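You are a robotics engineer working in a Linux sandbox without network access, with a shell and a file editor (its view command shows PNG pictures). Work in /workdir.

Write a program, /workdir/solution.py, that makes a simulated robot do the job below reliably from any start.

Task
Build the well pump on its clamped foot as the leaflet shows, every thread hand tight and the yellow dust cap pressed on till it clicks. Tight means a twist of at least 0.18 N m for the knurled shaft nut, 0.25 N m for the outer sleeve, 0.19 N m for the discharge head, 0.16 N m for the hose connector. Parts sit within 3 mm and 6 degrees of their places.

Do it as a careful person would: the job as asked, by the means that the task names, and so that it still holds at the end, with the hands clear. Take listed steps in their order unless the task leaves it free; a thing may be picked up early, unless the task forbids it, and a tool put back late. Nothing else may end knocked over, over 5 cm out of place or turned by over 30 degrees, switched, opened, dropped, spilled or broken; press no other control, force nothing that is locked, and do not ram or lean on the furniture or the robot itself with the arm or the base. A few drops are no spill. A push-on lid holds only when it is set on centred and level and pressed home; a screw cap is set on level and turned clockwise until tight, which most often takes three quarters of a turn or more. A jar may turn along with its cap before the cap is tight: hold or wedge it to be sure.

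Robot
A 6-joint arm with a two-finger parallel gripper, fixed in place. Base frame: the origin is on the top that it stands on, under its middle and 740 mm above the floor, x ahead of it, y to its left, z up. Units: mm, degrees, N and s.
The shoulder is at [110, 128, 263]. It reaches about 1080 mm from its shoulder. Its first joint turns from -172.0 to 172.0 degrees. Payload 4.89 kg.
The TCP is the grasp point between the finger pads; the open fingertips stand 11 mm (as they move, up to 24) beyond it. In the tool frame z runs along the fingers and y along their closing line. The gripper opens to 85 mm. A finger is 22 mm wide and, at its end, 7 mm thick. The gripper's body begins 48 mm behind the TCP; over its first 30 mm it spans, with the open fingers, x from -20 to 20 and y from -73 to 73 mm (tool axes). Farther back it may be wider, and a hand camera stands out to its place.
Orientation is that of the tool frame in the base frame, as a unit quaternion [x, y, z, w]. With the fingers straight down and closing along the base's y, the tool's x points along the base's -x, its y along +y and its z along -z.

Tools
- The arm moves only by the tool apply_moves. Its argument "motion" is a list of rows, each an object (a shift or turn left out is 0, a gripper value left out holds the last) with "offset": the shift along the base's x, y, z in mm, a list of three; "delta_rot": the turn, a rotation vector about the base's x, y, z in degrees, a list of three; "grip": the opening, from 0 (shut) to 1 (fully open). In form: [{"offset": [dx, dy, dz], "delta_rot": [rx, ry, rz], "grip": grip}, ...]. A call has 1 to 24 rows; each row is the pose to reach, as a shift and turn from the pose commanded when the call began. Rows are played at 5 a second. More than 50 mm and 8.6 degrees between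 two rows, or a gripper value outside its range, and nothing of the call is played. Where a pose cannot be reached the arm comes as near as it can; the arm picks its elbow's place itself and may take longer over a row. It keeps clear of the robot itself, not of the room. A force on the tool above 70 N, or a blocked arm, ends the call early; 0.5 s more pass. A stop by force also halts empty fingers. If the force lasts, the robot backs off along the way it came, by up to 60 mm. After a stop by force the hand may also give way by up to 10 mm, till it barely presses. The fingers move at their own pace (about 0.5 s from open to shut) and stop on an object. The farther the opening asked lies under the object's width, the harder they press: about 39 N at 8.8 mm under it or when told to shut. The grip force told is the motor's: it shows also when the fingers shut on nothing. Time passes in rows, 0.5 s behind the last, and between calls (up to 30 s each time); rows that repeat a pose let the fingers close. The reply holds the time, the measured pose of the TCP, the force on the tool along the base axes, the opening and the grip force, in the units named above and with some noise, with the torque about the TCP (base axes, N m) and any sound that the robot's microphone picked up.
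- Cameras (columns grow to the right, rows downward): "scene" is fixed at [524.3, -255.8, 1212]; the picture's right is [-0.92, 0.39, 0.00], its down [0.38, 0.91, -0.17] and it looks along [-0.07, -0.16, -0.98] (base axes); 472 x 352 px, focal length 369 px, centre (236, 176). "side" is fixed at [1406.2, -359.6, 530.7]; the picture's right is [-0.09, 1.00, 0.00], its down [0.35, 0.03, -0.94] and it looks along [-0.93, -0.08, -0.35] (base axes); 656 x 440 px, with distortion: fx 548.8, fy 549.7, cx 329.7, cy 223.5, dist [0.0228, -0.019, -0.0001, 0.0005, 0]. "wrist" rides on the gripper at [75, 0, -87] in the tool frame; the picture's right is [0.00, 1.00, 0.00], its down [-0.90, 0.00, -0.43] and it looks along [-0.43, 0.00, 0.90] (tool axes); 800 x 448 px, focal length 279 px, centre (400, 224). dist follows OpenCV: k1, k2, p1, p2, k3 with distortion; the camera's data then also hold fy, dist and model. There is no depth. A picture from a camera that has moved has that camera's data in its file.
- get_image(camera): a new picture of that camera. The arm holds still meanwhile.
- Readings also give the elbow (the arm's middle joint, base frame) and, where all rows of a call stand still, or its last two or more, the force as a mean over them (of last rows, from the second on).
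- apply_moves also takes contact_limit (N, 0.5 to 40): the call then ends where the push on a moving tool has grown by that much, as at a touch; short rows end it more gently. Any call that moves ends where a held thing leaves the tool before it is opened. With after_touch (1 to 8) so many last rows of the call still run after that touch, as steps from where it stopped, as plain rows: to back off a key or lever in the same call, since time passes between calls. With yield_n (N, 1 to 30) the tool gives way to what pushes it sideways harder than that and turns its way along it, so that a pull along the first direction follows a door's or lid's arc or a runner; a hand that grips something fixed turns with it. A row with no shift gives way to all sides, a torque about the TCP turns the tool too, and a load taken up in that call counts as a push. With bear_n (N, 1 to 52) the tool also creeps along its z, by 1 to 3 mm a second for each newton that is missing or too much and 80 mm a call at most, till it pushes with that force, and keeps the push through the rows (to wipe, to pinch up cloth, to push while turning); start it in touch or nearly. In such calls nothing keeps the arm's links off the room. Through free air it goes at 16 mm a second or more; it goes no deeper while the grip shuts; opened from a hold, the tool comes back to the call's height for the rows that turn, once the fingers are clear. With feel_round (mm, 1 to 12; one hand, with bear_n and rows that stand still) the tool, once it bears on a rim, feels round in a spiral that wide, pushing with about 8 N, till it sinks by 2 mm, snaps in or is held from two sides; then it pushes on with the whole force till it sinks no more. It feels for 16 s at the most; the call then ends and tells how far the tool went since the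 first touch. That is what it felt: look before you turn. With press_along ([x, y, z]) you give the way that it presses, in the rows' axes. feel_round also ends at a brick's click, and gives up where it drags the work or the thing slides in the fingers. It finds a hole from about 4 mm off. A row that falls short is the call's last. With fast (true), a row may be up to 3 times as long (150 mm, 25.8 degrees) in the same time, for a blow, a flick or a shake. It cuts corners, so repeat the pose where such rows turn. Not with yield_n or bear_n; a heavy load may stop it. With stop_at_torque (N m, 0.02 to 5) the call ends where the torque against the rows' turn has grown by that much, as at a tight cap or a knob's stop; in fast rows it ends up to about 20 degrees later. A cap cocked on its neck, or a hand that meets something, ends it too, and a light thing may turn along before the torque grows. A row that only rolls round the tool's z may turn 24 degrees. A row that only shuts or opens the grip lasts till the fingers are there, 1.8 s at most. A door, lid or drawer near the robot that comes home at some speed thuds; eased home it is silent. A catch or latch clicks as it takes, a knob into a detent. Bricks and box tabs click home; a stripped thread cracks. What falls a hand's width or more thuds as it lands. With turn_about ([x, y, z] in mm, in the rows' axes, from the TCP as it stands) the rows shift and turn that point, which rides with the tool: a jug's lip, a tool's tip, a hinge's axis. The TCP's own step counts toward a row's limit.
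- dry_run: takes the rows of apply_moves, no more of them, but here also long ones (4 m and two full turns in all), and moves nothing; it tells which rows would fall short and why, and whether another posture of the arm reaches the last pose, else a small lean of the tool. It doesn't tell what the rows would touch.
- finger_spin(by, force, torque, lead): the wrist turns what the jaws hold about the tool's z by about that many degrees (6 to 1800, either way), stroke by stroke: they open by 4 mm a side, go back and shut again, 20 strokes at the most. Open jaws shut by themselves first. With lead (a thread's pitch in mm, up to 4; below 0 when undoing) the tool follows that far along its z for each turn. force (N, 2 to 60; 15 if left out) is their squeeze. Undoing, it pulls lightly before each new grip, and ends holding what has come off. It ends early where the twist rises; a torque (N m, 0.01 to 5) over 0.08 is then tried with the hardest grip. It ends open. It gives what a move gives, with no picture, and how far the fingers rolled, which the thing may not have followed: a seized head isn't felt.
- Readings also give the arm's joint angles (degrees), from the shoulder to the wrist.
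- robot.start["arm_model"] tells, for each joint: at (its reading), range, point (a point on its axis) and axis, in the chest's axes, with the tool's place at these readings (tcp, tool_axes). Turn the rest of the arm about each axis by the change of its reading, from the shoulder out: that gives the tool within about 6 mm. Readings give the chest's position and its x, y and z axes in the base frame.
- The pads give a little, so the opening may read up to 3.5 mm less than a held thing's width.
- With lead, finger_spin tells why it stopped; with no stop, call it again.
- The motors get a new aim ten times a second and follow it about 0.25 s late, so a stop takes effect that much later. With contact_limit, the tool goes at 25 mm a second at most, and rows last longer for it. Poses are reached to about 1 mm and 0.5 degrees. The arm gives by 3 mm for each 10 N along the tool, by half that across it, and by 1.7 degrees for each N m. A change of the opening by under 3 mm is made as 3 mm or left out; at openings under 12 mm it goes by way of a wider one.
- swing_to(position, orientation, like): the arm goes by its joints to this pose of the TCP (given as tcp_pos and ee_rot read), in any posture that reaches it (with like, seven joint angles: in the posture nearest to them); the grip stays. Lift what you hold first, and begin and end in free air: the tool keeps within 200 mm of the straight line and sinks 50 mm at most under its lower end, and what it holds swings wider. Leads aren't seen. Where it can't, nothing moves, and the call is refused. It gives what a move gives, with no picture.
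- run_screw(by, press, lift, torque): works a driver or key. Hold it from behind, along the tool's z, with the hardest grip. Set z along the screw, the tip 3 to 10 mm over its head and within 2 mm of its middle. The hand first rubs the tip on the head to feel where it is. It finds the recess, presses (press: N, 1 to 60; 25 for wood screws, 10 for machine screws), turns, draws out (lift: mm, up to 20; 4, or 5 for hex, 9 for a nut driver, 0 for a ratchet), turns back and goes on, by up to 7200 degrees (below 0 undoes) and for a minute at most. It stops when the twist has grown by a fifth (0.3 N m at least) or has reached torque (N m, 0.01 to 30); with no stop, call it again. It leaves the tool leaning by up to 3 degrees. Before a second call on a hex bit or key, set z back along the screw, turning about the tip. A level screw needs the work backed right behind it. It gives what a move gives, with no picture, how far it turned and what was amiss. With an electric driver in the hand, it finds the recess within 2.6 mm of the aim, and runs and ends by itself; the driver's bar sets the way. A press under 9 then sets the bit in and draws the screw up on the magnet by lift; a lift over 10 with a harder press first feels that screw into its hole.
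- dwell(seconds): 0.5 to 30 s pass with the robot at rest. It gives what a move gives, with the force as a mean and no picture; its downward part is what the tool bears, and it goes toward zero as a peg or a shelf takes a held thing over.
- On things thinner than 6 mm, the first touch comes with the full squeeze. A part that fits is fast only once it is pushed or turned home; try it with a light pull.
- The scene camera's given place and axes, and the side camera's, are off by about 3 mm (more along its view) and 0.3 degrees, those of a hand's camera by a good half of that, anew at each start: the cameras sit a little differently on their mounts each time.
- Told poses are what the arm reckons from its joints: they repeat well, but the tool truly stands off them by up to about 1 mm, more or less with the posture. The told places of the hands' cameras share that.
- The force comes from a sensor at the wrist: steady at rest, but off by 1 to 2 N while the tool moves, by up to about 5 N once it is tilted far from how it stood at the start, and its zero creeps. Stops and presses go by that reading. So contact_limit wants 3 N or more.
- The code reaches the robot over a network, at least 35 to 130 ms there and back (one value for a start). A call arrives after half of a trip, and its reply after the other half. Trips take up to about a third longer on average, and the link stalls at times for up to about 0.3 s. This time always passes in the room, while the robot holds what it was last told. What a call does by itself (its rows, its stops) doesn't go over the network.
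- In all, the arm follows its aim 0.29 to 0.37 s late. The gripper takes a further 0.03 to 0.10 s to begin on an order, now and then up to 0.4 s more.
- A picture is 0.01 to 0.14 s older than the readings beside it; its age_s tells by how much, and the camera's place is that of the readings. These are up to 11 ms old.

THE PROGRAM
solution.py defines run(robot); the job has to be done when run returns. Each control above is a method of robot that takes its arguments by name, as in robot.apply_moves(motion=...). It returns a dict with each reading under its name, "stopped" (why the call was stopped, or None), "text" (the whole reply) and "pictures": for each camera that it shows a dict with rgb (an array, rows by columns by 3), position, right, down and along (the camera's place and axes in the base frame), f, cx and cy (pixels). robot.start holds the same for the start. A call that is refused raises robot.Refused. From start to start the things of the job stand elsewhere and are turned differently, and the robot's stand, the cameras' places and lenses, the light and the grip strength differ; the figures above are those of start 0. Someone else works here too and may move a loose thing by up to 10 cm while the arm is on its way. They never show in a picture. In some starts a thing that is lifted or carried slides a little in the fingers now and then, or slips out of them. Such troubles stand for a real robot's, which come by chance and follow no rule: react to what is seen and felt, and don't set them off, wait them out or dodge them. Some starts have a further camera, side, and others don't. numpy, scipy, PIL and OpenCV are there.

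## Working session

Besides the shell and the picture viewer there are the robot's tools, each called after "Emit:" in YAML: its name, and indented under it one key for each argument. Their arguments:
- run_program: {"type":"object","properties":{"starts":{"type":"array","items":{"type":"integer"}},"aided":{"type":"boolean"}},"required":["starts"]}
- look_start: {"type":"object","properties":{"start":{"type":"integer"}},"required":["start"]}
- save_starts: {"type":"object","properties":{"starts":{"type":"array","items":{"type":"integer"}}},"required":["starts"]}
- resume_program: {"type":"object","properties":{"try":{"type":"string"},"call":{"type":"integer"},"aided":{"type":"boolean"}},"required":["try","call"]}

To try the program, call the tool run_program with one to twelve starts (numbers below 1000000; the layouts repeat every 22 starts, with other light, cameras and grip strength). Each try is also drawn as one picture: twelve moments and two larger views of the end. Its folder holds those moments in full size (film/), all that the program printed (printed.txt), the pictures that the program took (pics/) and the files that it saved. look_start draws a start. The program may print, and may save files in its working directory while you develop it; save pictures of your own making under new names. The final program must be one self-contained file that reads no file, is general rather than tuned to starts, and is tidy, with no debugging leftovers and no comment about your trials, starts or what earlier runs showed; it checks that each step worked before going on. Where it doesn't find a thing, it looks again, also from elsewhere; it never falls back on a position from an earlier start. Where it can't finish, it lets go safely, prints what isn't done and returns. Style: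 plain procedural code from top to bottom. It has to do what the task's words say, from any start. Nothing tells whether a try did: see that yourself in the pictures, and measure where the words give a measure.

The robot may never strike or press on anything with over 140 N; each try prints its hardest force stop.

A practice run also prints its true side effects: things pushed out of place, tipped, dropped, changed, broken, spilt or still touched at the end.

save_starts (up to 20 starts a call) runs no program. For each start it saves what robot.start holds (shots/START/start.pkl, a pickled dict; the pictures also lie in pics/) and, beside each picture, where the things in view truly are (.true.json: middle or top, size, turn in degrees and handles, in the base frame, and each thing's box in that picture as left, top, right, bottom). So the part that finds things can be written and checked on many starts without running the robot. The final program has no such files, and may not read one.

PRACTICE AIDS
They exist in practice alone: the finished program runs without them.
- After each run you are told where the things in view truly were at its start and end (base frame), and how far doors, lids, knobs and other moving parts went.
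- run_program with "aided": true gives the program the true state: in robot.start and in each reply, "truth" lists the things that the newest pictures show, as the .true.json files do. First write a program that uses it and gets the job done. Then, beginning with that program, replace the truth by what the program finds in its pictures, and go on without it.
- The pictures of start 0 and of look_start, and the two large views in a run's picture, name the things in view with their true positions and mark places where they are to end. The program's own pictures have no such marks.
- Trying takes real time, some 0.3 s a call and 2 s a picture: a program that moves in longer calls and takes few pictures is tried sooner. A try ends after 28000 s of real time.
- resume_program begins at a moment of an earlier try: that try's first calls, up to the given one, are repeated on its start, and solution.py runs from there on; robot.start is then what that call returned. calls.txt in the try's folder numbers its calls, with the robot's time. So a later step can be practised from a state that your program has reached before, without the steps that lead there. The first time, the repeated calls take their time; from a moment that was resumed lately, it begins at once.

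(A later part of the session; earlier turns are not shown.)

Emit:
run_program:
  starts: [0,1,2,18]
  aided: true

```text
start 0: the program ran to its end; ended at 1465 s after 696 calls; force stops 0; side effects: none; picture: runs/029_start0/film.png
truly, at the start (base frame, mm): strainer ring middle [631.0, -478.0, 11.0], turned -64.0 degrees; stage impeller middle [460.0, -353.0, 5.0], turned -10.0 degrees; diffuser bowl middle [414.0, -485.0, 10.0], turned 84.0 degrees; stage impeller middle [421.0, -268.0, 5.0], turned 22.0 degrees; diffuser bowl middle [357.0, -370.0, 10.0], turned 25.0 degrees; stage impeller middle [524.0, -499.0, 5.0], turned -146.0 degrees; diffuser bowl middle [407.0, -654.0, 10.0], turned -60.0 degrees; stage impeller middle [570.0, -586.0, 5.0], turned 144.0 degrees; diffuser bowl middle [529.0, -839.0, 10.0], turned 61.0 degrees; bearing spider middle [644.0, -810.0, 6.0], turned 80.0 degrees; shaft bush middle [719.0, -732.0, 9.0], turned 76.0 degrees; valve poppet middle [232.0, -257.0, 17.0], turned -82.0 degrees; knurled shaft nut middle [115.0, -305.0, 5.0], turned -1.0 degrees; outer sleeve middle [123.0, -504.0, 30.0], turned -168.0 degrees; discharge head middle [16.0, -294.0, 18.0], turned 171.0 degrees; hose connector middle [341.0, -558.0, 16.0], turned -56.0 degrees
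truly, at the end (base frame, mm): strainer ring middle [290.0, -432.0, 33.0], turned -93.0 degrees; stage impeller middle [290.0, -432.0, 62.0], turned -44.0 degrees; diffuser bowl middle [290.0, -431.0, 81.0], turned 66.0 degrees; stage impeller middle [290.0, -432.0, 79.0], turned 15.0 degrees; diffuser bowl middle [290.0, -431.0, 64.0], turned -84.0 degrees; stage impeller middle [290.0, -432.0, 96.0], turned -165.0 degrees; diffuser bowl middle [289.0, -431.0, 98.0], turned -83.0 degrees; stage impeller middle [290.0, -432.0, 113.0], turned 136.0 degrees; diffuser bowl middle [289.0, -431.0, 115.0], turned -83.0 degrees; bearing spider middle [290.0, -431.0, 128.0], turned -172.0 degrees; shaft bush middle [290.0, -431.0, 134.0], turned 175.0 degrees; valve poppet middle [232.0, -257.0, 17.0], turned -82.0 degrees; knurled shaft nut middle [290.0, -431.0, 147.0], turned -1.0 degrees; outer sleeve middle [526.0, -499.0, 29.0], turned -136.0 degrees; discharge head middle [16.0, -294.0, 18.0], turned 171.0 degrees; hose connector middle [341.0, -558.0, 16.0], turned -56.0 degrees
8.4 [289.7, -431.4, 168.5] F [-0.4, -1.1, 0.4] g 38.9 0.0 the twist at the wrist rose to the torque asked for ['fingers rolled: 38.0']
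  twist [0.21 0.29 0.29 0.3 ] 0.29 -0.01 26.0
   {'contact_limit': 4} t 1000.0 [289.6, -432.1, 176.5] F [-0.2, -1.1, 1.7] g 12.0 0.0 TOUCH 
  top 0.8
== DONE 12 t 1001.2
band 0.4 0.0
PICK outer sleeve [ 137.08 -564.9    29.5 ] 280.56 0 19.53
PUT [ 524.15 -501.31    0.  ] 26.25
   {'contact_limit': 5} t 1020.4 part [ 276.7 -115.5   29.1] F [0.0, -1.5, -1.4] g 58.0 38.5 TOUCH 
band 0.42 0.0
PICK outer sleeve [ 567.38 -544.85   29.5 ] 133.04 -52 4.03
   {'contact_limit': 6} t 1038.2 [515.6, -489.0, 36.6] F [-0.8, -1.7, 0.1] g 72.0 0.0 TOUCH 
RETRY
5 sle 0.99/401 pop 0.97/2 cap 0.94/-1 hea 0.94/4 con 1.00/3
band 0.43 0.0
PICK outer sleeve [ 568.15 -544.21   29.5 ] 133.0 -52 3.83
   {'contact_limit': 6} t 1093.2 [516.2, -488.7, 37.1] F [-0.5, -1.8, 0.8] g 72.0 0.1 TOUCH 
RETRY
5 sle 0.99/401 pop 0.96/2 hea 0.93/3 cap 0.93/-1 con 1.00/3
band 0.41 0.0
PICK outer sleeve [ 568.36 -544.48   29.5 ] 133.03 -52 3.49
   {'contact_limit': 6} t 1148.5 [516.4, -488.8, 37.4] F [-0.8, -2.0, 0.2] g 72.0 0.0 TOUCH 
RETRY
5 sle 1.00/403 pop 0.96/2 cap 0.94/-1 hea 0.94/4 con 1.00/4
band 0.41 0.0
PICK outer sleeve [ 567.89 -544.34   29.5 ] 132.95 -52 3.91
   {'contact_limit': 6} t 1203.5 [516.1, -488.9, 37.2] F [-0.9, -1.8, 0.7] g 72.0 0.0 TOUCH 
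RETRY
5 sle 0.99/403 pop 0.96/2 cap 0.94/-1 hea 0.93/4 con 1.00/3
band 0.41 -0.0
PICK outer sleeve [ 568.36 -543.98   29.5 ] 133.08 -52 3.88
   {'contact_limit': 6} t 1258.9 [516.3, -488.1, 36.9] F [-0.9, -1.2, 0.4] g 72.0 0.0 TOUCH 
RETRY
5 sle 0.99/402 pop 0.97/2 cap 0.95/-1 hea 0.93/4 con 1.00/3
band 0.38 0.0
PICK outer sleeve [ 568.23 -544.36   29.5 ] 133.05 -52 3.69
   {'contact_limit': 6} t 1314.0 [516.3, -489.0, 37.1] F [-0.4, -1.6, 0.6] g 72.0 0.1 TOUCH 
RETRY
5 sle 0.99/403 pop 0.97/2 cap 0.94/-1 hea 0.94/3 con 1.00/3
band 0.4 0.0
PICK outer sleeve [ 568.18 -544.22   29.5 ] 133.11 -52 3.87
   {'contact_limit': 6} t 1369.0 [516.4, -488.8, 36.9] F [-1.2, -1.4, 0.5] g 72.0 0.0 TOUCH 
RETRY
5 sle 0.99/400 pop 0.96/2 cap 0.94/-1 hea 0.93/4 con 1.00/4
band 0.38 0.0
PICK outer sleeve [ 568.63 -544.39   29.5 ] 133.2 -52 3.46
   {'contact_limit': 6} t 1424.1 [516.3, -489.4, 37.0] F [-1.0, -1.3, 1.1] g 72.0 0.0 TOUCH 
RETRY
5 sle 0.99/401 pop 0.96/2 hea 0.94/3 cap 0.93/-1 con 1.00/3
Stopped: the outer sleeve couldn't be fitted. Not done: outer sleeve, discharge head, valve poppet, hose connector, dust cap

start 1: the program ran to its end; ended at 1019 s after 533 calls; force stops 0; side effects: none; picture: runs/029_start1/film.png
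truly, at the start (base frame, mm): strainer ring middle [633.0, -300.0, 11.0], turned -42.0 degrees; stage impeller middle [383.0, -359.0, 5.0], turned -46.0 degrees; diffuser bowl middle [269.0, -315.0, 10.0], turned 38.0 degrees; stage impeller middle [430.0, -481.0, 5.0], turned 144.0 degrees; diffuser bowl middle [401.0, -174.0, 10.0], turned -79.0 degrees; stage impeller middle [561.0, -414.0, 5.0], turned -65.0 degrees; diffuser bowl middle [685.0, -384.0, 10.0], turned 76.0 degrees; stage impeller middle [517.0, -517.0, 5.0], turned 129.0 degrees; diffuser bowl middle [463.0, -311.0, 10.0], turned 47.0 degrees; bearing spider middle [614.0, -520.0, 6.0], turned -30.0 degrees; shaft bush middle [421.0, -569.0, 9.0], turned 170.0 degrees; valve poppet middle [375.0, -23.0, 17.0], turned 122.0 degrees; knurled shaft nut middle [402.0, -420.0, 5.0], turned 122.0 degrees; outer sleeve middle [213.0, -182.0, 30.0], turned -51.0 degrees; discharge head middle [295.0, -76.0, 18.0], turned -104.0 degrees; hose connector middle [183.0, -377.0, 16.0], turned 51.0 degrees
truly, at the end (base frame, mm): strainer ring middle [326.0, -255.0, 33.0], turned -72.0 degrees; stage impeller middle [326.0, -255.0, 62.0], turned -47.0 degrees; diffuser bowl middle [325.0, -255.0, 81.0], turned 65.0 degrees; stage impeller middle [326.0, -255.0, 79.0], turned 135.0 degrees; diffuser bowl middle [326.0, -254.0, 64.0], turned -112.0 degrees; stage impeller middle [326.0, -254.0, 96.0], turned -104.0 degrees; diffuser bowl middle [325.0, -255.0, 115.0], turned 47.0 degrees; stage impeller middle [326.0, -255.0, 113.0], turned 134.0 degrees; diffuser bowl middle [325.0, -255.0, 98.0], turned 27.0 degrees; bearing spider middle [325.0, -254.0, 128.0], turned -54.0 degrees; shaft bush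 middle [574.0, -350.0, 9.0], turned -157.0 degrees; valve poppet middle [375.0, -23.0, 17.0], turned 122.0 degrees; knurled shaft nut middle [402.0, -420.0, 5.0], turned 122.0 degrees; outer sleeve middle [213.0, -182.0, 30.0], turned -51.0 degrees; discharge head middle [295.0, -76.0, 18.0], turned -104.0 degrees; hose connector middle [183.0, -377.0, 16.0], turned 51.0 degrees
 [ -0.1  -0.2 129.5] F [-0.6, -0.9, 1.6] g 24.0 31.7 TOUCH 
   {'bear_n': 8, 'feel_round': 2.5, 'press_along': [0, 0, -1]} t 944.3 part [  0.7   0.  129. ] F [-1.2, -1.9, 0.9] g 24.0 31.8 it sank and bears again, or is held from two sides ['the tool went since the first touch: [0.9, 1.0, -0.1]']
   felt round t 944.3 part [  0.7   0.  129. ] F [-1.2, -1.9, 0.9] g 24.0 31.8 it sank and bears again, or is held from two sides ['the tool went since the first touch: [0.9, 1.0, -0.1]']
RETRY
PUT [ 574.8 -350.1    0. ] 26.84
   {'contact_limit': 5} t 952.1 part [249.4 -96.4   0.2] F [-1.1, -0.1, 2.3] g 24.0 31.5 TOUCH 
rim [-0.01 -0.18 -9.  ] -0.13 1.0
PICK shaft bush [ 574.79 -350.27    0.  ] 310 -25 19.94
  grip [0.04 0.6  0.  ] 0.26 1.0 24.0 31.2 y 0.57
   true [-5.72  0.29 28.23] tilt 0 yaw -158.0 off axis 
  in hand [ 0.79 -0.09  0.37] -0.01 0.93 1.0 0.0
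   true [-6.6   0.34 29.96] tilt 1 yaw -173.0 off axis [-0.53 -0.15]
   {'contact_limit': 6} t 976.2 part [  0.1   0.3 131.9] F [-0.2, -1.5, 0.5] g 24.0 31.9 TOUCH 
   felt round t 993.5 part [ -0.   -0.5 130.7] F [2.5, 0.9, 8.1] g 24.0 31.6  ['the tool went since the first touch: [0.3, -0.3, -1.9]']
   {'contact_limit': 6} t 994.5 part [  0.1  -0.7 130.2] F [-0.6, -1.1, 1.0] g 24.0 32.2 TOUCH 
   {'bear_n': 8, 'feel_round': 2.5, 'press_along': [0, 0, -1]} t 999.9 part [  0.8  -0.6 129.9] F [-1.2, -0.9, 1.9] g 24.0 31.8 it sank and bears again, or is held from two sides ['the tool went since the first touch: [1.3, 0.3, -0.2]']
   felt round t 999.9 part [  0.8  -0.6 129.9] F [-1.2, -0.9, 1.9] g 24.0 31.8 it sank and bears again, or is held from two sides ['the tool went since the first touch: [1.3, 0.3, -0.2]']
   {'contact_limit': 6} t 1001.0 part [  0.9  -0.7 129.9] F [-0.9, -1.0, 2.5] g 24.0 32.0 TOUCH 
   {'bear_n': 8, 'feel_round': 2.5, 'press_along': [0, 0, -1]} t 1005.9 part [  0.2  -1.  129.8] F [0.1, 0.1, 2.1] g 24.0 31.1 it sank and bears again, or is held from two sides ['the tool went since the first touch: [-0.8, -0.6, 0.0]']
   felt round t 1005.9 part [  0.2  -1.  129.8] F [0.1, 0.1, 2.1] g 24.0 31.1 it sank and bears again, or is held from two sides ['the tool went since the first touch: [-0.8, -0.6, 0.0]']
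RETRY
PUT [ 574.8 -350.1    0. ] 26.84
   {'contact_limit': 5} t 1013.6 part [249.3 -96.4   1.2] F [-0.5, -0.5, 1.9] g 24.0 31.5 TOUCH 
Stopped: the shaft bush couldn't be fitted. Not done: shaft bush, knurled shaft nut, outer sleeve, discharge head, valve poppet, hose connector, dust cap

start 2: the program ran to its end; ended at 1426 s after 578 calls; force stops 0; side effects: none; picture: runs/029_start2/film.png
truly, at the start (base frame, mm): strainer ring middle [277.0, -485.0, 11.0], turned -128.0 degrees; stage impeller middle [416.0, -207.0, 5.0], turned 173.0 degrees; diffuser bowl middle [229.0, -54.0, 10.0], turned 26.0 degrees; stage impeller middle [579.0, -583.0, 5.0], turned 39.0 degrees; diffuser bowl middle [563.0, -477.0, 10.0], turned 130.0 degrees; stage impeller middle [385.0, -576.0, 5.0], turned 6.0 degrees; diffuser bowl middle [485.0, -388.0, 10.0], turned -174.0 degrees; stage impeller middle [575.0, -334.0, 5.0], turned 172.0 degrees; diffuser bowl middle [389.0, -374.0, 10.0], turned -132.0 degrees; bearing spider middle [663.0, -616.0, 6.0], turned 163.0 degrees; shaft bush middle [669.0, -407.0, 9.0], turned -121.0 degrees; valve poppet middle [270.0, -151.0, 17.0], turned -130.0 degrees; knurled shaft nut middle [356.0, -262.0, 5.0], turned 59.0 degrees; outer sleeve middle [231.0, -409.0, 30.0], turned -174.0 degrees; discharge head middle [100.0, -259.0, 18.0], turned -68.0 degrees; hose connector middle [397.0, -132.0, 16.0], turned 135.0 degrees
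truly, at the end (base frame, mm): strainer ring middle [290.0, -291.0, 33.0], turned -101.0 degrees; stage impeller middle [290.0, -290.0, 62.0], turned 132.0 degrees; diffuser bowl middle [290.0, -290.0, 98.0], turned -21.0 degrees; stage impeller middle [290.0, -290.0, 113.0], turned 13.0 degrees; diffuser bowl middle [290.0, -290.0, 115.0], turned 122.0 degrees; stage impeller middle [290.0, -290.0, 96.0], turned 15.0 degrees; diffuser bowl middle [290.0, -290.0, 81.0], turned 168.0 degrees; stage impeller middle [290.0, -290.0, 79.0], turned 136.0 degrees; diffuser bowl middle [290.0, -291.0, 64.0], turned -147.0 degrees; bearing spider middle [290.0, -290.0, 128.0], turned -148.0 degrees; shaft bush middle [290.0, -290.0, 134.0], turned -152.0 degrees; valve poppet middle [290.0, -290.0, 190.0], turned -131.0 degrees; knurled shaft nut middle [290.0, -290.0, 147.0], turned 76.0 degrees; outer sleeve middle [290.0, -290.0, 106.0], turned 79.0 degrees; discharge head middle [290.0, -290.0, 176.0], turned -49.0 degrees; hose connector middle [290.0, -290.0, 208.0], turned 4.0 degrees
1.06 -16.5 ] 0.34 1.0
PICK valve poppet [ 535.42 -312.98    0.  ] 310 0 19.92
  grip [-2.21  0.62  0.  ] -0.17 0.51 11.9 43.9 y 1.02
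   true [ 0.49  0.08 28.8 ] tilt 1 yaw -115.0 off axis 
  in hand [ 0.11 -0.02 -0.  ] -0.0 0.47 0.51 0.0
   true [ 0.46  0.88 29.2 ] tilt 1 yaw -131.0 off axis [-0.22  1.06]
   {'contact_limit': 12} t 1210.3 part [  0.3   0.1 173.8] F [-0.9, -0.4, 1.0] g 11.9 43.6 TOUCH 
== DONE 15 t 1212.8
PICK hose connector [ 382.22 -147.77   16.  ] 43.82 -45 18.73
PUT [ 535.48 -311.92    0.  ] 24.97
   {'contact_limit': 5} t 1235.7 part [245.2 -21.7   0.6] F [0.6, -2.9, -1.2] g 20.8 44.0 TOUCH 
rim [  0.27  -0.05 -21.5 ] -0.43 0.99
PICK hose connector [ 535.75 -311.97    0.  ] 310 0 19.92
  grip [-1.78  0.74  0.  ] -0.47 1.0 20.8 43.6 y 0.82
   true [-0.11  0.88 23.8 ] tilt 0 yaw 16.0 off axis 
  in hand [0.31 0.07 0.  ] -0.01 1.0 1.0 0.0
   true [-0.36  0.4  24.4 ] tilt 0 yaw 0.0 off axis [-0.22  0.06]
   {'contact_limit': 6} t 1262.9 part [  0.6  -0.3 191.7] F [-0.9, -0.6, 1.6] g 20.8 44.2 TOUCH 
   spin t 1316.7 [289.9, -290.3, 232.8] F [-0.5, 0.0, -0.1] g 31.7 0.1  ['fingers rolled: 720.0']
   spin t 1353.0 [289.9, -290.2, 232.2] F [-1.0, -0.6, 0.4] g 31.7 0.0 the twist at the wrist rose to the torque asked for ['fingers rolled: 340.0']
  flats 9.07 2.75
   truth [290.0, -290.0, 208.0] [186.0, 229.0] 8.0 0
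  twist [0.25 0.26 0.29 0.29 0.29] 0.29 -0.0 32.0
   {'contact_limit': 4} t 1385.1 [290.0, -290.4, 253.0] F [-0.8, 0.1, 1.5] g 12.5 0.1 TOUCH 
  top 0.3
== DONE 16 t 1386.3
rim [-1.96  2.13 -8.5 ] 0.01 0.86
PICK dust cap [ 151.66 -322.92    0.  ] 240 0 19.44
  grip [-1.82  0.72  0.  ] -0.13 0.56 26.7 43.8 y 0.53
  in hand [-3.31  0.34  0.  ] -0.54 0.97 0.56 0.0
   {'contact_limit': 6} t 1408.1 part [  0.3  -0.1 224.1] F [-0.4, -0.2, -0.1] g 26.7 44.5 TOUCH 
   {'bear_n': 8, 'feel_round': 2.5, 'press_along': [0, 0, -1]} t 1414.6 part [  0.    0.5 213.6] F [0.0, -1.2, 1.6] g 26.7 43.8 it sank and bears again, or is held from two sides ['the tool went since the first touch: [-0.2, 0.9, 0.2]']
   felt round t 1414.6 part [  0.    0.5 213.6] F [0.0, -1.2, 1.6] g 26.7 43.8 it sank and bears again, or is held from two sides ['the tool went since the first touch: [-0.2, 0.9, 0.2]']
   {'contact_limit': 4} t 1420.5 [290.0, -290.1, 256.8] F [-0.6, -0.8, 1.8] g 0.0 33.7 TOUCH 
  top 1.6
    t 1423.3 [290.1, -290.0, 255.6] F [-2.2, 2.4, 16.7] g 0.0 32.7  ['heard: snap']
  pressed True 0.4 [-2.2  2.4 16.7]
== DONE 17 t 1424.5
The pump is built.

start 18: the program ran to its end; ended at 856 s after 462 calls; force stops 0; side effects: none; picture: runs/029_start18/film.png
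truly, at the start (base frame, mm): strainer ring middle [392.0, -541.0, 11.0], turned 104.0 degrees; stage impeller middle [238.0, -586.0, 5.0], turned 103.0 degrees; diffuser bowl middle [447.0, -425.0, 10.0], turned -72.0 degrees; stage impeller middle [557.0, -493.0, 5.0], turned 11.0 degrees; diffuser bowl middle [498.0, -813.0, 10.0], turned 71.0 degrees; stage impeller middle [376.0, -338.0, 5.0], turned 120.0 degrees; diffuser bowl middle [472.0, -621.0, 10.0], turned 129.0 degrees; stage impeller middle [624.0, -691.0, 5.0], turned -46.0 degrees; diffuser bowl middle [597.0, -566.0, 10.0], turned 80.0 degrees; bearing spider middle [222.0, -478.0, 6.0], turned -6.0 degrees; shaft bush middle [507.0, -694.0, 9.0], turned 34.0 degrees; valve poppet middle [365.0, -404.0, 17.0], turned -29.0 degrees; knurled shaft nut middle [89.0, -292.0, 5.0], turned -120.0 degrees; outer sleeve middle [202.0, -370.0, 30.0], turned -133.0 degrees; discharge head middle [217.0, -229.0, 18.0], turned 15.0 degrees; hose connector middle [524.0, -374.0, 16.0], turned -64.0 degrees
truly, at the end (base frame, mm): strainer ring middle [290.0, -432.0, 33.0], turned 89.0 degrees; stage impeller middle [290.0, -432.0, 79.0], turned 135.0 degrees; diffuser bowl middle [290.0, -432.0, 64.0], turned -88.0 degrees; stage impeller middle [290.0, -431.0, 96.0], turned 17.0 degrees; diffuser bowl middle [290.0, -432.0, 115.0], turned -56.0 degrees; stage impeller middle [290.0, -432.0, 62.0], turned 135.0 degrees; diffuser bowl middle [290.0, -432.0, 81.0], turned 113.0 degrees; stage impeller middle [290.0, -432.0, 113.0], turned 15.0 degrees; diffuser bowl middle [290.0, -432.0, 98.0], turned 62.0 degrees; bearing spider middle [290.0, -431.0, 128.0], turned 16.0 degrees; shaft bush middle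 [461.0, -589.0, 9.0], turned 64.0 degrees; valve poppet middle [365.0, -404.0, 17.0], turned -29.0 degrees; knurled shaft nut middle [89.0, -292.0, 5.0], turned -120.0 degrees; outer sleeve middle [202.0, -370.0, 30.0], turned -133.0 degrees; discharge head middle [217.0, -229.0, 18.0], turned 15.0 degrees; hose connector middle [524.0, -374.0, 16.0], turned -64.0 degrees
1]']
   felt round t 789.8 part [ -0.7   0.9 129.4] F [1.0, 0.5, 0.7] g 24.1 35.7 it sank and bears again, or is held from two sides ['the tool went since the first touch: [-1.6, 0.4, -0.1]']
RETRY
PUT [ 461.38 -587.64    0.  ] 26.82
   {'contact_limit': 5} t 797.8 part [ 171.4 -157.1   -0.3] F [-0.1, 0.0, 1.6] g 24.1 35.3 TOUCH 
rim [ 0.52 -0.84 -9.  ] -0.05 0.9
PICK shaft bush [ 461.91 -588.48    0.  ] 290 -25 19.93
  grip [-0.78  0.23  0.  ] 0.39 1.0 24.1 35.3 y -0.18
   true [-5.67 -1.45 28.71] tilt 0 yaw 64.0 off axis 
  in hand [-0.09 -0.23 -0.04] 0.05 0.94 1.0 0.0
   true [-6.23 -0.8  28.8 ] tilt 0 yaw 49.0 off axis [-0.12 -1.4 ]
   {'contact_limit': 6} t 822.3 part [  0.3   0.2 131.2] F [0.0, 0.0, -0.3] g 24.1 35.8 TOUCH 
   {'bear_n': 8, 'feel_round': 2.5, 'press_along': [0, 0, -1]} t 829.1 part [  0.1   0.7 129.9] F [-0.6, -1.0, 0.5] g 24.1 35.5 it sank and bears again, or is held from two sides ['the tool went since the first touch: [0.1, 1.3, -1.4]']
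   felt round t 829.1 part [  0.1   0.7 129.9] F [-0.6, -1.0, 0.5] g 24.1 35.5 it sank and bears again, or is held from two sides ['the tool went since the first touch: [0.1, 1.3, -1.4]']
   {'contact_limit': 6} t 830.1 part [  0.1   0.8 129.9] F [-0.5, 0.0, 1.1] g 24.1 35.6 TOUCH 
   {'bear_n': 8, 'feel_round': 2.5, 'press_along': [0, 0, -1]} t 835.3 part [ -0.3   0.2 129.6] F [1.4, -0.4, 0.7] g 24.1 35.6 it sank and bears again, or is held from two sides ['the tool went since the first touch: [-1.2, -0.5, -0.1]']
   felt round t 835.3 part [ -0.3   0.2 129.6] F [1.4, -0.4, 0.7] g 24.1 35.6 it sank and bears again, or is held from two sides ['the tool went since the first touch: [-1.2, -0.5, -0.1]']
   {'contact_limit': 6} t 836.4 part [ -0.3   0.1 129.5] F [0.5, -0.8, 1.3] g 24.1 36.0 TOUCH 
   {'bear_n': 8, 'feel_round': 2.5, 'press_along': [0, 0, -1]} t 842.5 part [  0.5   0.7 129.4] F [-1.3, -1.0, 0.9] g 24.1 35.3 it sank and bears again, or is held from two sides ['the tool went since the first touch: [1.1, 0.7, 0.0]']
   felt round t 842.5 part [  0.5   0.7 129.4] F [-1.3, -1.0, 0.9] g 24.1 35.3 it sank and bears again, or is held from two sides ['the tool went since the first touch: [1.1, 0.7, 0.0]']
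RETRY
PUT [ 461.38 -587.64    0.  ] 26.81
   {'contact_limit': 5} t 850.6 part [ 171.  -157.1    0.1] F [-0.5, -1.1, 1.5] g 24.1 36.2 TOUCH 
Stopped: the shaft bush couldn't be fitted. Not done: shaft bush, knurled shaft nut, outer sleeve, discharge head, valve poppet, hose connector, dust cap
```

```bash
cd /workdir; cat > pr <<'E'
#!/bin/bash
# print a run's log, shortened: pr 029_start1 [width]
cat runs/$1*/printed.txt | sed -e "s/{'bear_n': 8, 'feel_round'.*//; s/it sank and bears again, or is held from two sides/SANK/; s/the tool went since the first touch/went/; s/{'contact_limit': \([0-9]*\)}/L\1/; s/the twist at the wrist rose to the torque asked for/TWIST/" | grep -v '^ *$' | cut -c1-${2:-150}
E
./pr 029_start1/ | grep -v '^seal' | head -130
```

```text
cat: 'runs/029_start1/*/printed.txt': No such file or directory
```

```bash
cd /workdir && sed -i 's#runs/$1\*/#runs/$1/#' pr; ./pr 029_start1 | grep -v '^seal' | head -135
```

```text
leaflet [ 258.84 -516.96  135.75] 2.3
no route [ 390.8  -367.96  353.41] [  71.46 -221.04  353.22]
foot 0.94 [ 324.16 -254.15  134.52]
calib [ 325.53 -253.85    1.84    0.53    1.31   -0.02    0.08    0.  ] res [-0.04 -0.12  0.01  0.05 -0.02  0.01  0.05  0.07]
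17 hea 1.00/0 nut 0.98/1 rin 0.98/1 spi 0.98/0 bus 0.97/3 imp 0.96/2 imp 0.95/2 bow 0.95/3 bow 0.94/1 cap 0.94/-1 pop 0.93/1 bow 0.93/2 imp 0.93/2 sle
rim [  1.52  -0.24 -11.  ] 0.24 0.76
PICK strainer ring [ 633.36 -299.72    0.  ] 320 -25 19.99
  grip [-0.36  0.5   0.  ] -0.17 0.9 57.9 31.1 y 0.46
   true [-2.44 -0.5  17.83] tilt 0 yaw -42.0 off axis 
  in hand [0.12 0.53 0.06] -0.46 0.51 0.9 0.0
   true [-3.06 -0.45 18.18] tilt 0 yaw -72.0 off axis [-0.53 -1.15]
   L6 t 84.7 part [ 0.4 -0.5 22.1] F [-0.4, -0.1, 3.0] g 57.9 32.0 TOUCH 
== DONE 1 t 88.2
rim [-0.29 -0.56 -5.25] 0.07 0.99
PICK stage impeller [ 383.7  -358.15    0.  ] 300 -25 19.93
  grip [-0.08  0.7   0.  ] -0.26 0.86 40.0 32.2 y 0.42
   true [-3.33  0.06 22.51] tilt 0 yaw -46.0 off axis 
  in hand [-0.02  0.11 -0.01] -0.07 0.71 0.86 0.0
   true [-2.96  0.14 22.7 ] tilt 0 yaw -47.0 off axis [-0.53 -0.15]
   L12 t 109.2 part [  0.3  -0.4 130.6] F [-0.6, -0.4, 0.8] g 40.0 31.5 TOUCH 
   pushed t 113.0 part [ 0.3 -0.5 60. ] F [0.0, 0.8, 19.5] g 40.0 31.5  
   L4 t 119.3 [326.9, -255.7, 97.1] F [-1.3, 0.4, 3.0] g 20.3 0.1 TOUCH 
  top 3.58
  pressed -0.02 [-2.3  6.4 49.8]
    t 133.8 [326.1, -255.5, 146.2] F [-1.3, 0.0, 1.7] g 19.5 0.0 the held thing left the tool 
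== DONE 2 t 133.8
rim [ -3.1    1.74 -10.  ] -0.02 1.0
PICK diffuser bowl [ 269.35 -314.34    0.  ] 250 -25 10.27
   L6 t 142.9 [268.0, -320.2, 38.2] F [0.0, -0.3, 1.2] g 65.3 0.0 TOUCH 
RETRY
no route [ 267.08 -320.01   71.75] [  71.46 -221.04  353.22]
15 hea 1.00/0 spi 0.98/0 nut 0.98/3 bus 0.97/2 imp 0.95/2 bow 0.94/57 pop 0.94/1 bow 0.94/4 cap 0.94/-1 bow 0.93/2 bow 0.93/4 imp 0.92/0 imp 0.92/1 sl
rim [  1.54   3.72 -10.  ] -0.02 1.0
PICK diffuser bowl [ 402.09 -173.9     0.  ] 320 -25 19.87
  grip [-0.46  0.54  0.  ] 0.25 0.93 50.9 32.2 y 0.45
   true [-1.47 -0.23 17.61] tilt 0 yaw -79.0 off axis 
  in hand [-0.08 -0.06 -0.03] 0.1 0.5 0.93 0.0
   true [-1.57 -0.5  17.59] tilt 0 yaw -109.0 off axis [-0.53 -0.15]
   L6 t 204.3 part [ 0.6  0.2 53.7] F [-0.8, -0.4, 2.8] g 50.9 31.4 TOUCH 
== DONE 3 t 207.6
rim [ 1.74 -0.32 -5.25] 0.03 0.94
PICK stage impeller [ 430.48 -480.18    0.  ] 290 -25 19.91
  grip [-0.28  0.34  0.  ] -0.23 0.85 40.0 31.8 y 0.28
   true [-3.02  0.48 22.72] tilt 0 yaw 144.0 off axis 
  in hand [-0.07  0.12 -0.03] -0.06 0.74 0.85 0.0
   true [-3.85  0.25 22.64] tilt 0 yaw 136.0 off axis [ 0.47 -1.15]
   L12 t 229.1 part [  0.4  -0.1 132.5] F [0.1, -1.6, -4.3] g 40.0 31.7 TOUCH 
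   felt round t 242.7 part [ -0.2   0.4 114.4] F [-0.9, -0.7, 2.3] g 40.0 32.3 SANK ['went: [-0.1, -0.5, -18.3]']
   pushed t 245.2 part [ 0.3 -0.1 75.6] F [-1.8, 2.2, 19.6] g 39.7 31.5  
   L4 t 251.6 [325.9, -256.9, 112.5] F [-0.1, -0.3, 1.7] g 20.0 0.0 TOUCH 
  top 1.98
  pressed -0.12 [-4.5  8.4 50.6]
== DONE 4 t 263.9
rim [ -0.45   1.88 -10.  ] -0.05 0.99
PICK diffuser bowl [ 214.44 -294.47    0.  ] 270 -25 19.93
  grip [-0.09  0.11  0.  ] 0.27 0.94 50.9 32.2 y -0.36
   true [-2.38  0.1  17.42] tilt 0 yaw 39.0 off axis 
  in hand [-0.53  0.82 -0.25] 0.09 0.57 0.94 0.0
   true [-2.33 -0.44 16.78] tilt 0 yaw 68.0 off axis [ 0.47 -1.15]
   L6 t 286.5 part [ 0.1 -0.3 70.9] F [-0.9, -0.1, 3.1] g 50.9 31.6 TOUCH 
== DONE 5 t 289.6
rim [ 2.04  1.1  -5.25] 0.09 0.97
PICK stage impeller [ 561.56 -413.59    0.  ] 310 -25 19.97
  grip [-0.19  0.64  0.  ] -0.25 0.85 40.0 32.3 y 0.45
   true [-3.76 -0.11 22.05] tilt 0 yaw -65.0 off axis 
  in hand [ 0.44 -0.1   0.2 ] 0.01 0.72 0.85 0.0
   true [-3.17 -0.09 22.4 ] tilt 0 yaw -104.0 off axis [-0.53 -0.15]
   L12 t 311.7 part [  0.3  -0.7 131.5] F [0.6, -2.3, -3.3] g 40.0 31.4 TOUCH 
   pushed t 314.2 part [ 0.6 -0.3 93.4] F [-0.4, 0.1, 12.2] g 40.0 32.1  
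   L4 t 320.6 [325.3, -255.6, 129.9] F [-0.6, -0.5, 2.0] g 20.3 0.0 TOUCH 
  top 2.38
  pressed -0.32 [-0.6  5.5 48.4]
    t 335.0 [325.2, -255.8, 170.9] F [-0.6, -0.5, 1.4] g 20.3 0.0 the held thing left the tool 
== DONE 6 t 335.0
rim [ -3.02   3.68 -10.  ] 0.03 1.0
PICK diffuser bowl [ 463.42 -311.06    0.  ] 310 -25 19.95
  grip [-0.43  0.6   0.  ] 0.24 0.94 50.4 31.1 y 0.56
   true [-1.16 -0.38 17.19] tilt 0 yaw 47.0 off axis 
  in hand [ 1.3  -0.05  0.6 ] -1.1 0.18 0.94 0.0
   true [-0.93 -0.2  17.08] tilt 0 yaw 31.0 off axis [-0.53 -0.15]
   L6 t 357.3 part [ 0.4  0.2 87.8] F [-0.3, -0.8, 2.5] g 50.4 32.2 TOUCH 
== DONE 7 t 360.2
rim [ 0.37  0.97 -5.25] 0.09 0.99
PICK stage impeller [ 517.25 -516.06    0.  ] 300 -25 19.99
  grip [-0.03  0.43  0.  ] -0.24 0.89 39.7 31.5 y 0.69
   true [-2.66  0.08 22.35] tilt 0 yaw 129.0 off axis 
  in hand [ 0.09 -0.17  0.04] 0.01 0.75 0.89 0.0
   true [-3.01  0.14 21.65] tilt 0 yaw 134.0 off axis [-0.53 -0.15]
   L12 t 382.8 part [  0.3  -0.3 127.4] F [1.1, -3.1, -7.0] g 39.7 31.9 TOUCH 
   pushed t 384.5 part [  0.7  -0.2 113. ] F [-2.6, 0.2, 16.6] g 39.7 31.1  
   L4 t 391.0 [327.1, -255.2, 149.1] F [-0.6, -0.8, 2.3] g 19.5 0.1 TOUCH 
  top 4.58
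  pressed -0.22 [-6.2  9.1 50.3]
== DONE 8 t 405.1
rim [  2.15   4.5  -10.  ] -0.01 0.99
PICK diffuser bowl [ 685.18 -383.42    0.  ] 320 -25 19.96
  grip [ 0.3  -0.06  0.  ] 0.23 0.92 50.9 31.6 y 0.53
   true [-1.95  0.06 17.86] tilt 0 yaw 76.0 off axis 
  in hand [ 0.39 -0.38  0.18] 0.16 0.51 0.92 0.0
   true [-1.8   0.18 18.12] tilt 0 yaw 45.0 off axis [-0.53 -0.15]
   L6 t 430.5 part [  0.3  -0.4 104.9] F [-0.8, -0.7, 2.6] g 50.9 32.1 TOUCH 
== DONE 9 t 433.5
rim [ 0.33  0.77 -6.  ] 0.21 0.79
PICK bearing spider [ 614.4  -518.92    0.  ] 310 -25 19.94
  grip [-0.01  0.44  0.  ] -0.2 0.92 50.9 31.6 y 0.34
   true [-3.39  0.3  19.82] tilt 0 yaw -30.0 off axis 
    t 448.6 part [ 289.  -264.8   44.6] F [-1.2, -0.4, 1.2] g 39.2 0.0 the held thing left the tool 
RETRY
LOST bearing spider
no route [ 307.7  -451.35  353.21] [  71.46 -221.04  353.22]
8 hea 1.00/1 nut 0.99/2 spi 0.98/2 bus 0.98/2 pop 0.94/0 cap 0.94/-1 sle 0.93/8 con 1.00/1
rim [-0.68 -0.24 -6.  ] 0.24 0.9
PICK bearing spider [ 614.62 -518.42    0.  ] 310 -25 19.94
  grip [-0.2   0.68  0.  ] -0.16 0.93 50.9 32.3 y 0.46
   true [-1.98  0.33 19.81] tilt 0 yaw -29.0 off axis 
  in hand [-0.33  1.69 -0.16] 0.33 0.25 0.93 -0.5
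   true [-4.65  0.26 23.87] tilt 3 yaw -44.0 off axis [ 0.47 -1.15]
   L6 t 510.6 part [  0.4  -0.3 126.6] F [-1.0, -1.1, 2.1] g 50.4 31.5 TOUCH 
   felt round t 527.9 part [ -2.1   1.  126.3] F [4.6, -4.7, 6.6] g 50.4 31.4  ['went: [-2.9, 1.2, -0.4]']
   L6 t 529.0 part [ -2.1   1.  126.2] F [2.8, -2.2, 1.8] g 50.9 31.4 TOUCH 
   felt round t 546.4 part [ -1.5   0.1 125.6] F [0.9, -1.4, 8.0] g 50.4 31.8  ['went: [1.2, -1.2, -0.5]']
   L6 t 547.4 part [ -1.6   0.9 125.2] F [-1.1, -0.9, 1.9] g 50.9 32.3 TOUCH 
   felt round t 553.7 part [  1.2   1.6 125.3] F [-2.3, -2.0, 2.2] g 50.9 31.4 SANK ['went: [3.5, 1.0, 0.2]']
RETRY
PUT [ 574.8 -350.1    0. ] 26.83
   L5 t 560.8 part [249.1 -95.9   3.4] F [-0.9, -0.6, 2.6] g 50.9 31.7 TOUCH 
rim [ 0.22 -0.27 -6.  ] 0.23 0.79
PICK bearing spider [ 575.02 -350.36    0.  ] 310 -25 19.94
  grip [-0.27 -0.17  0.  ] -0.15 0.9 50.9 31.4 y 0.35
   true [-2.81  0.13 19.64] tilt 0 yaw -28.0 off axis 
  in hand [-1.56  2.16 -0.71] 0.1 0.21 0.9 0.0
   true [-2.29  0.25 19.77] tilt 0 yaw -44.0 off axis [ 0.47 -0.15]
   L6 t 584.7 part [  0.3   0.1 121.8] F [-0.8, -0.8, 2.8] g 50.9 31.8 TOUCH 
== DONE 10 t 587.5
rim [ 1.3  -1.73 -9.  ] -0.08 0.94
```

```bash
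cd /workdir && cat > tmp/slides.py <<'E'
import pickle,sys,glob,numpy as np
for d in sorted(sum([glob.glob('/workdir/runs/'+a+'*') for a in sys.argv[1:]],[])):
    R=[]
    try:
        f=open(d+'/inhand.pkl','rb')
        while 1: R.append(pickle.load(f))
    except (EOFError,FileNotFoundError): pass
    out=[];n=0
    for a,b in zip(R,R[1:]):
        if a['tag']=='grip' and b['tag']=='over' and a['truth'] and b['truth']:
            g=lambda r:min(r['truth'],key=lambda t:np.linalg.norm(t['centre']-r['tool'][0]))
            h=lambda r:(g(r)['centre']-r['tool'][0])@r['tool'][1]
            dd=b['tool'][1]@(h(b)-h(a)); n+=1
            if np.linalg.norm(dd)>1.6 or g(b)['tilt']>1: out.append('%s t%.0f dz %.1f dxy %.1f tilt %d'%(a['name'].split()[-1],b['t'],dd[2],np.hypot(*dd[:2]),g(b)['tilt']))
    print(d.split('/')[-1],n,out)
E
python3 tmp/slides.py 029; for s in 0 1 2 18; do echo "-- $s"; ./pr 029_start$s | grep -E -B1 -A1 "left the|LOST|bad grip|not there|neighbour|heard|thud" | grep -v "DONE\|pressed" | head -30; done
```

```text
029_start0 17 []
029_start1 19 ['spider t508 dz -4.8 dxy 0.7 tilt 3', 'bush t660 dz -2.0 dxy 0.3 tilt 1', 'bush t974 dz -1.9 dxy 0.1 tilt 1']
029_start18 18 ['bowl t401 dz -0.3 dxy 1.7 tilt 0', 'bush t452 dz -1.0 dxy 1.4 tilt 0']
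029_start2 17 ['ring t73 dz -4.9 dxy 0.8 tilt 2', 'spider t444 dz -2.7 dxy 0.3 tilt 1']
-- 0
    t 147.1 [288.3, -434.0, 144.9] F [0.2, 0.6, -0.1] g 19.9 0.0 the held thing left the tool 
-- 1
    t 133.8 [326.1, -255.5, 146.2] F [-1.3, 0.0, 1.7] g 19.5 0.0 the held thing left the tool 
--
    t 335.0 [325.2, -255.8, 170.9] F [-0.6, -0.5, 1.4] g 20.3 0.0 the held thing left the tool 
--
   true [-3.39  0.3  19.82] tilt 0 yaw -30.0 off axis 
    t 448.6 part [ 289.  -264.8   44.6] F [-1.2, -0.4, 1.2] g 39.2 0.0 the held thing left the tool 
RETRY
LOST bearing spider
no route [ 307.7  -451.35  353.21] [  71.46 -221.04  353.22]
-- 2
  top 1.6
    t 1423.3 [290.1, -290.0, 255.6] F [-2.2, 2.4, 16.7] g 0.0 32.7  ['heard: snap']
-- 18
```

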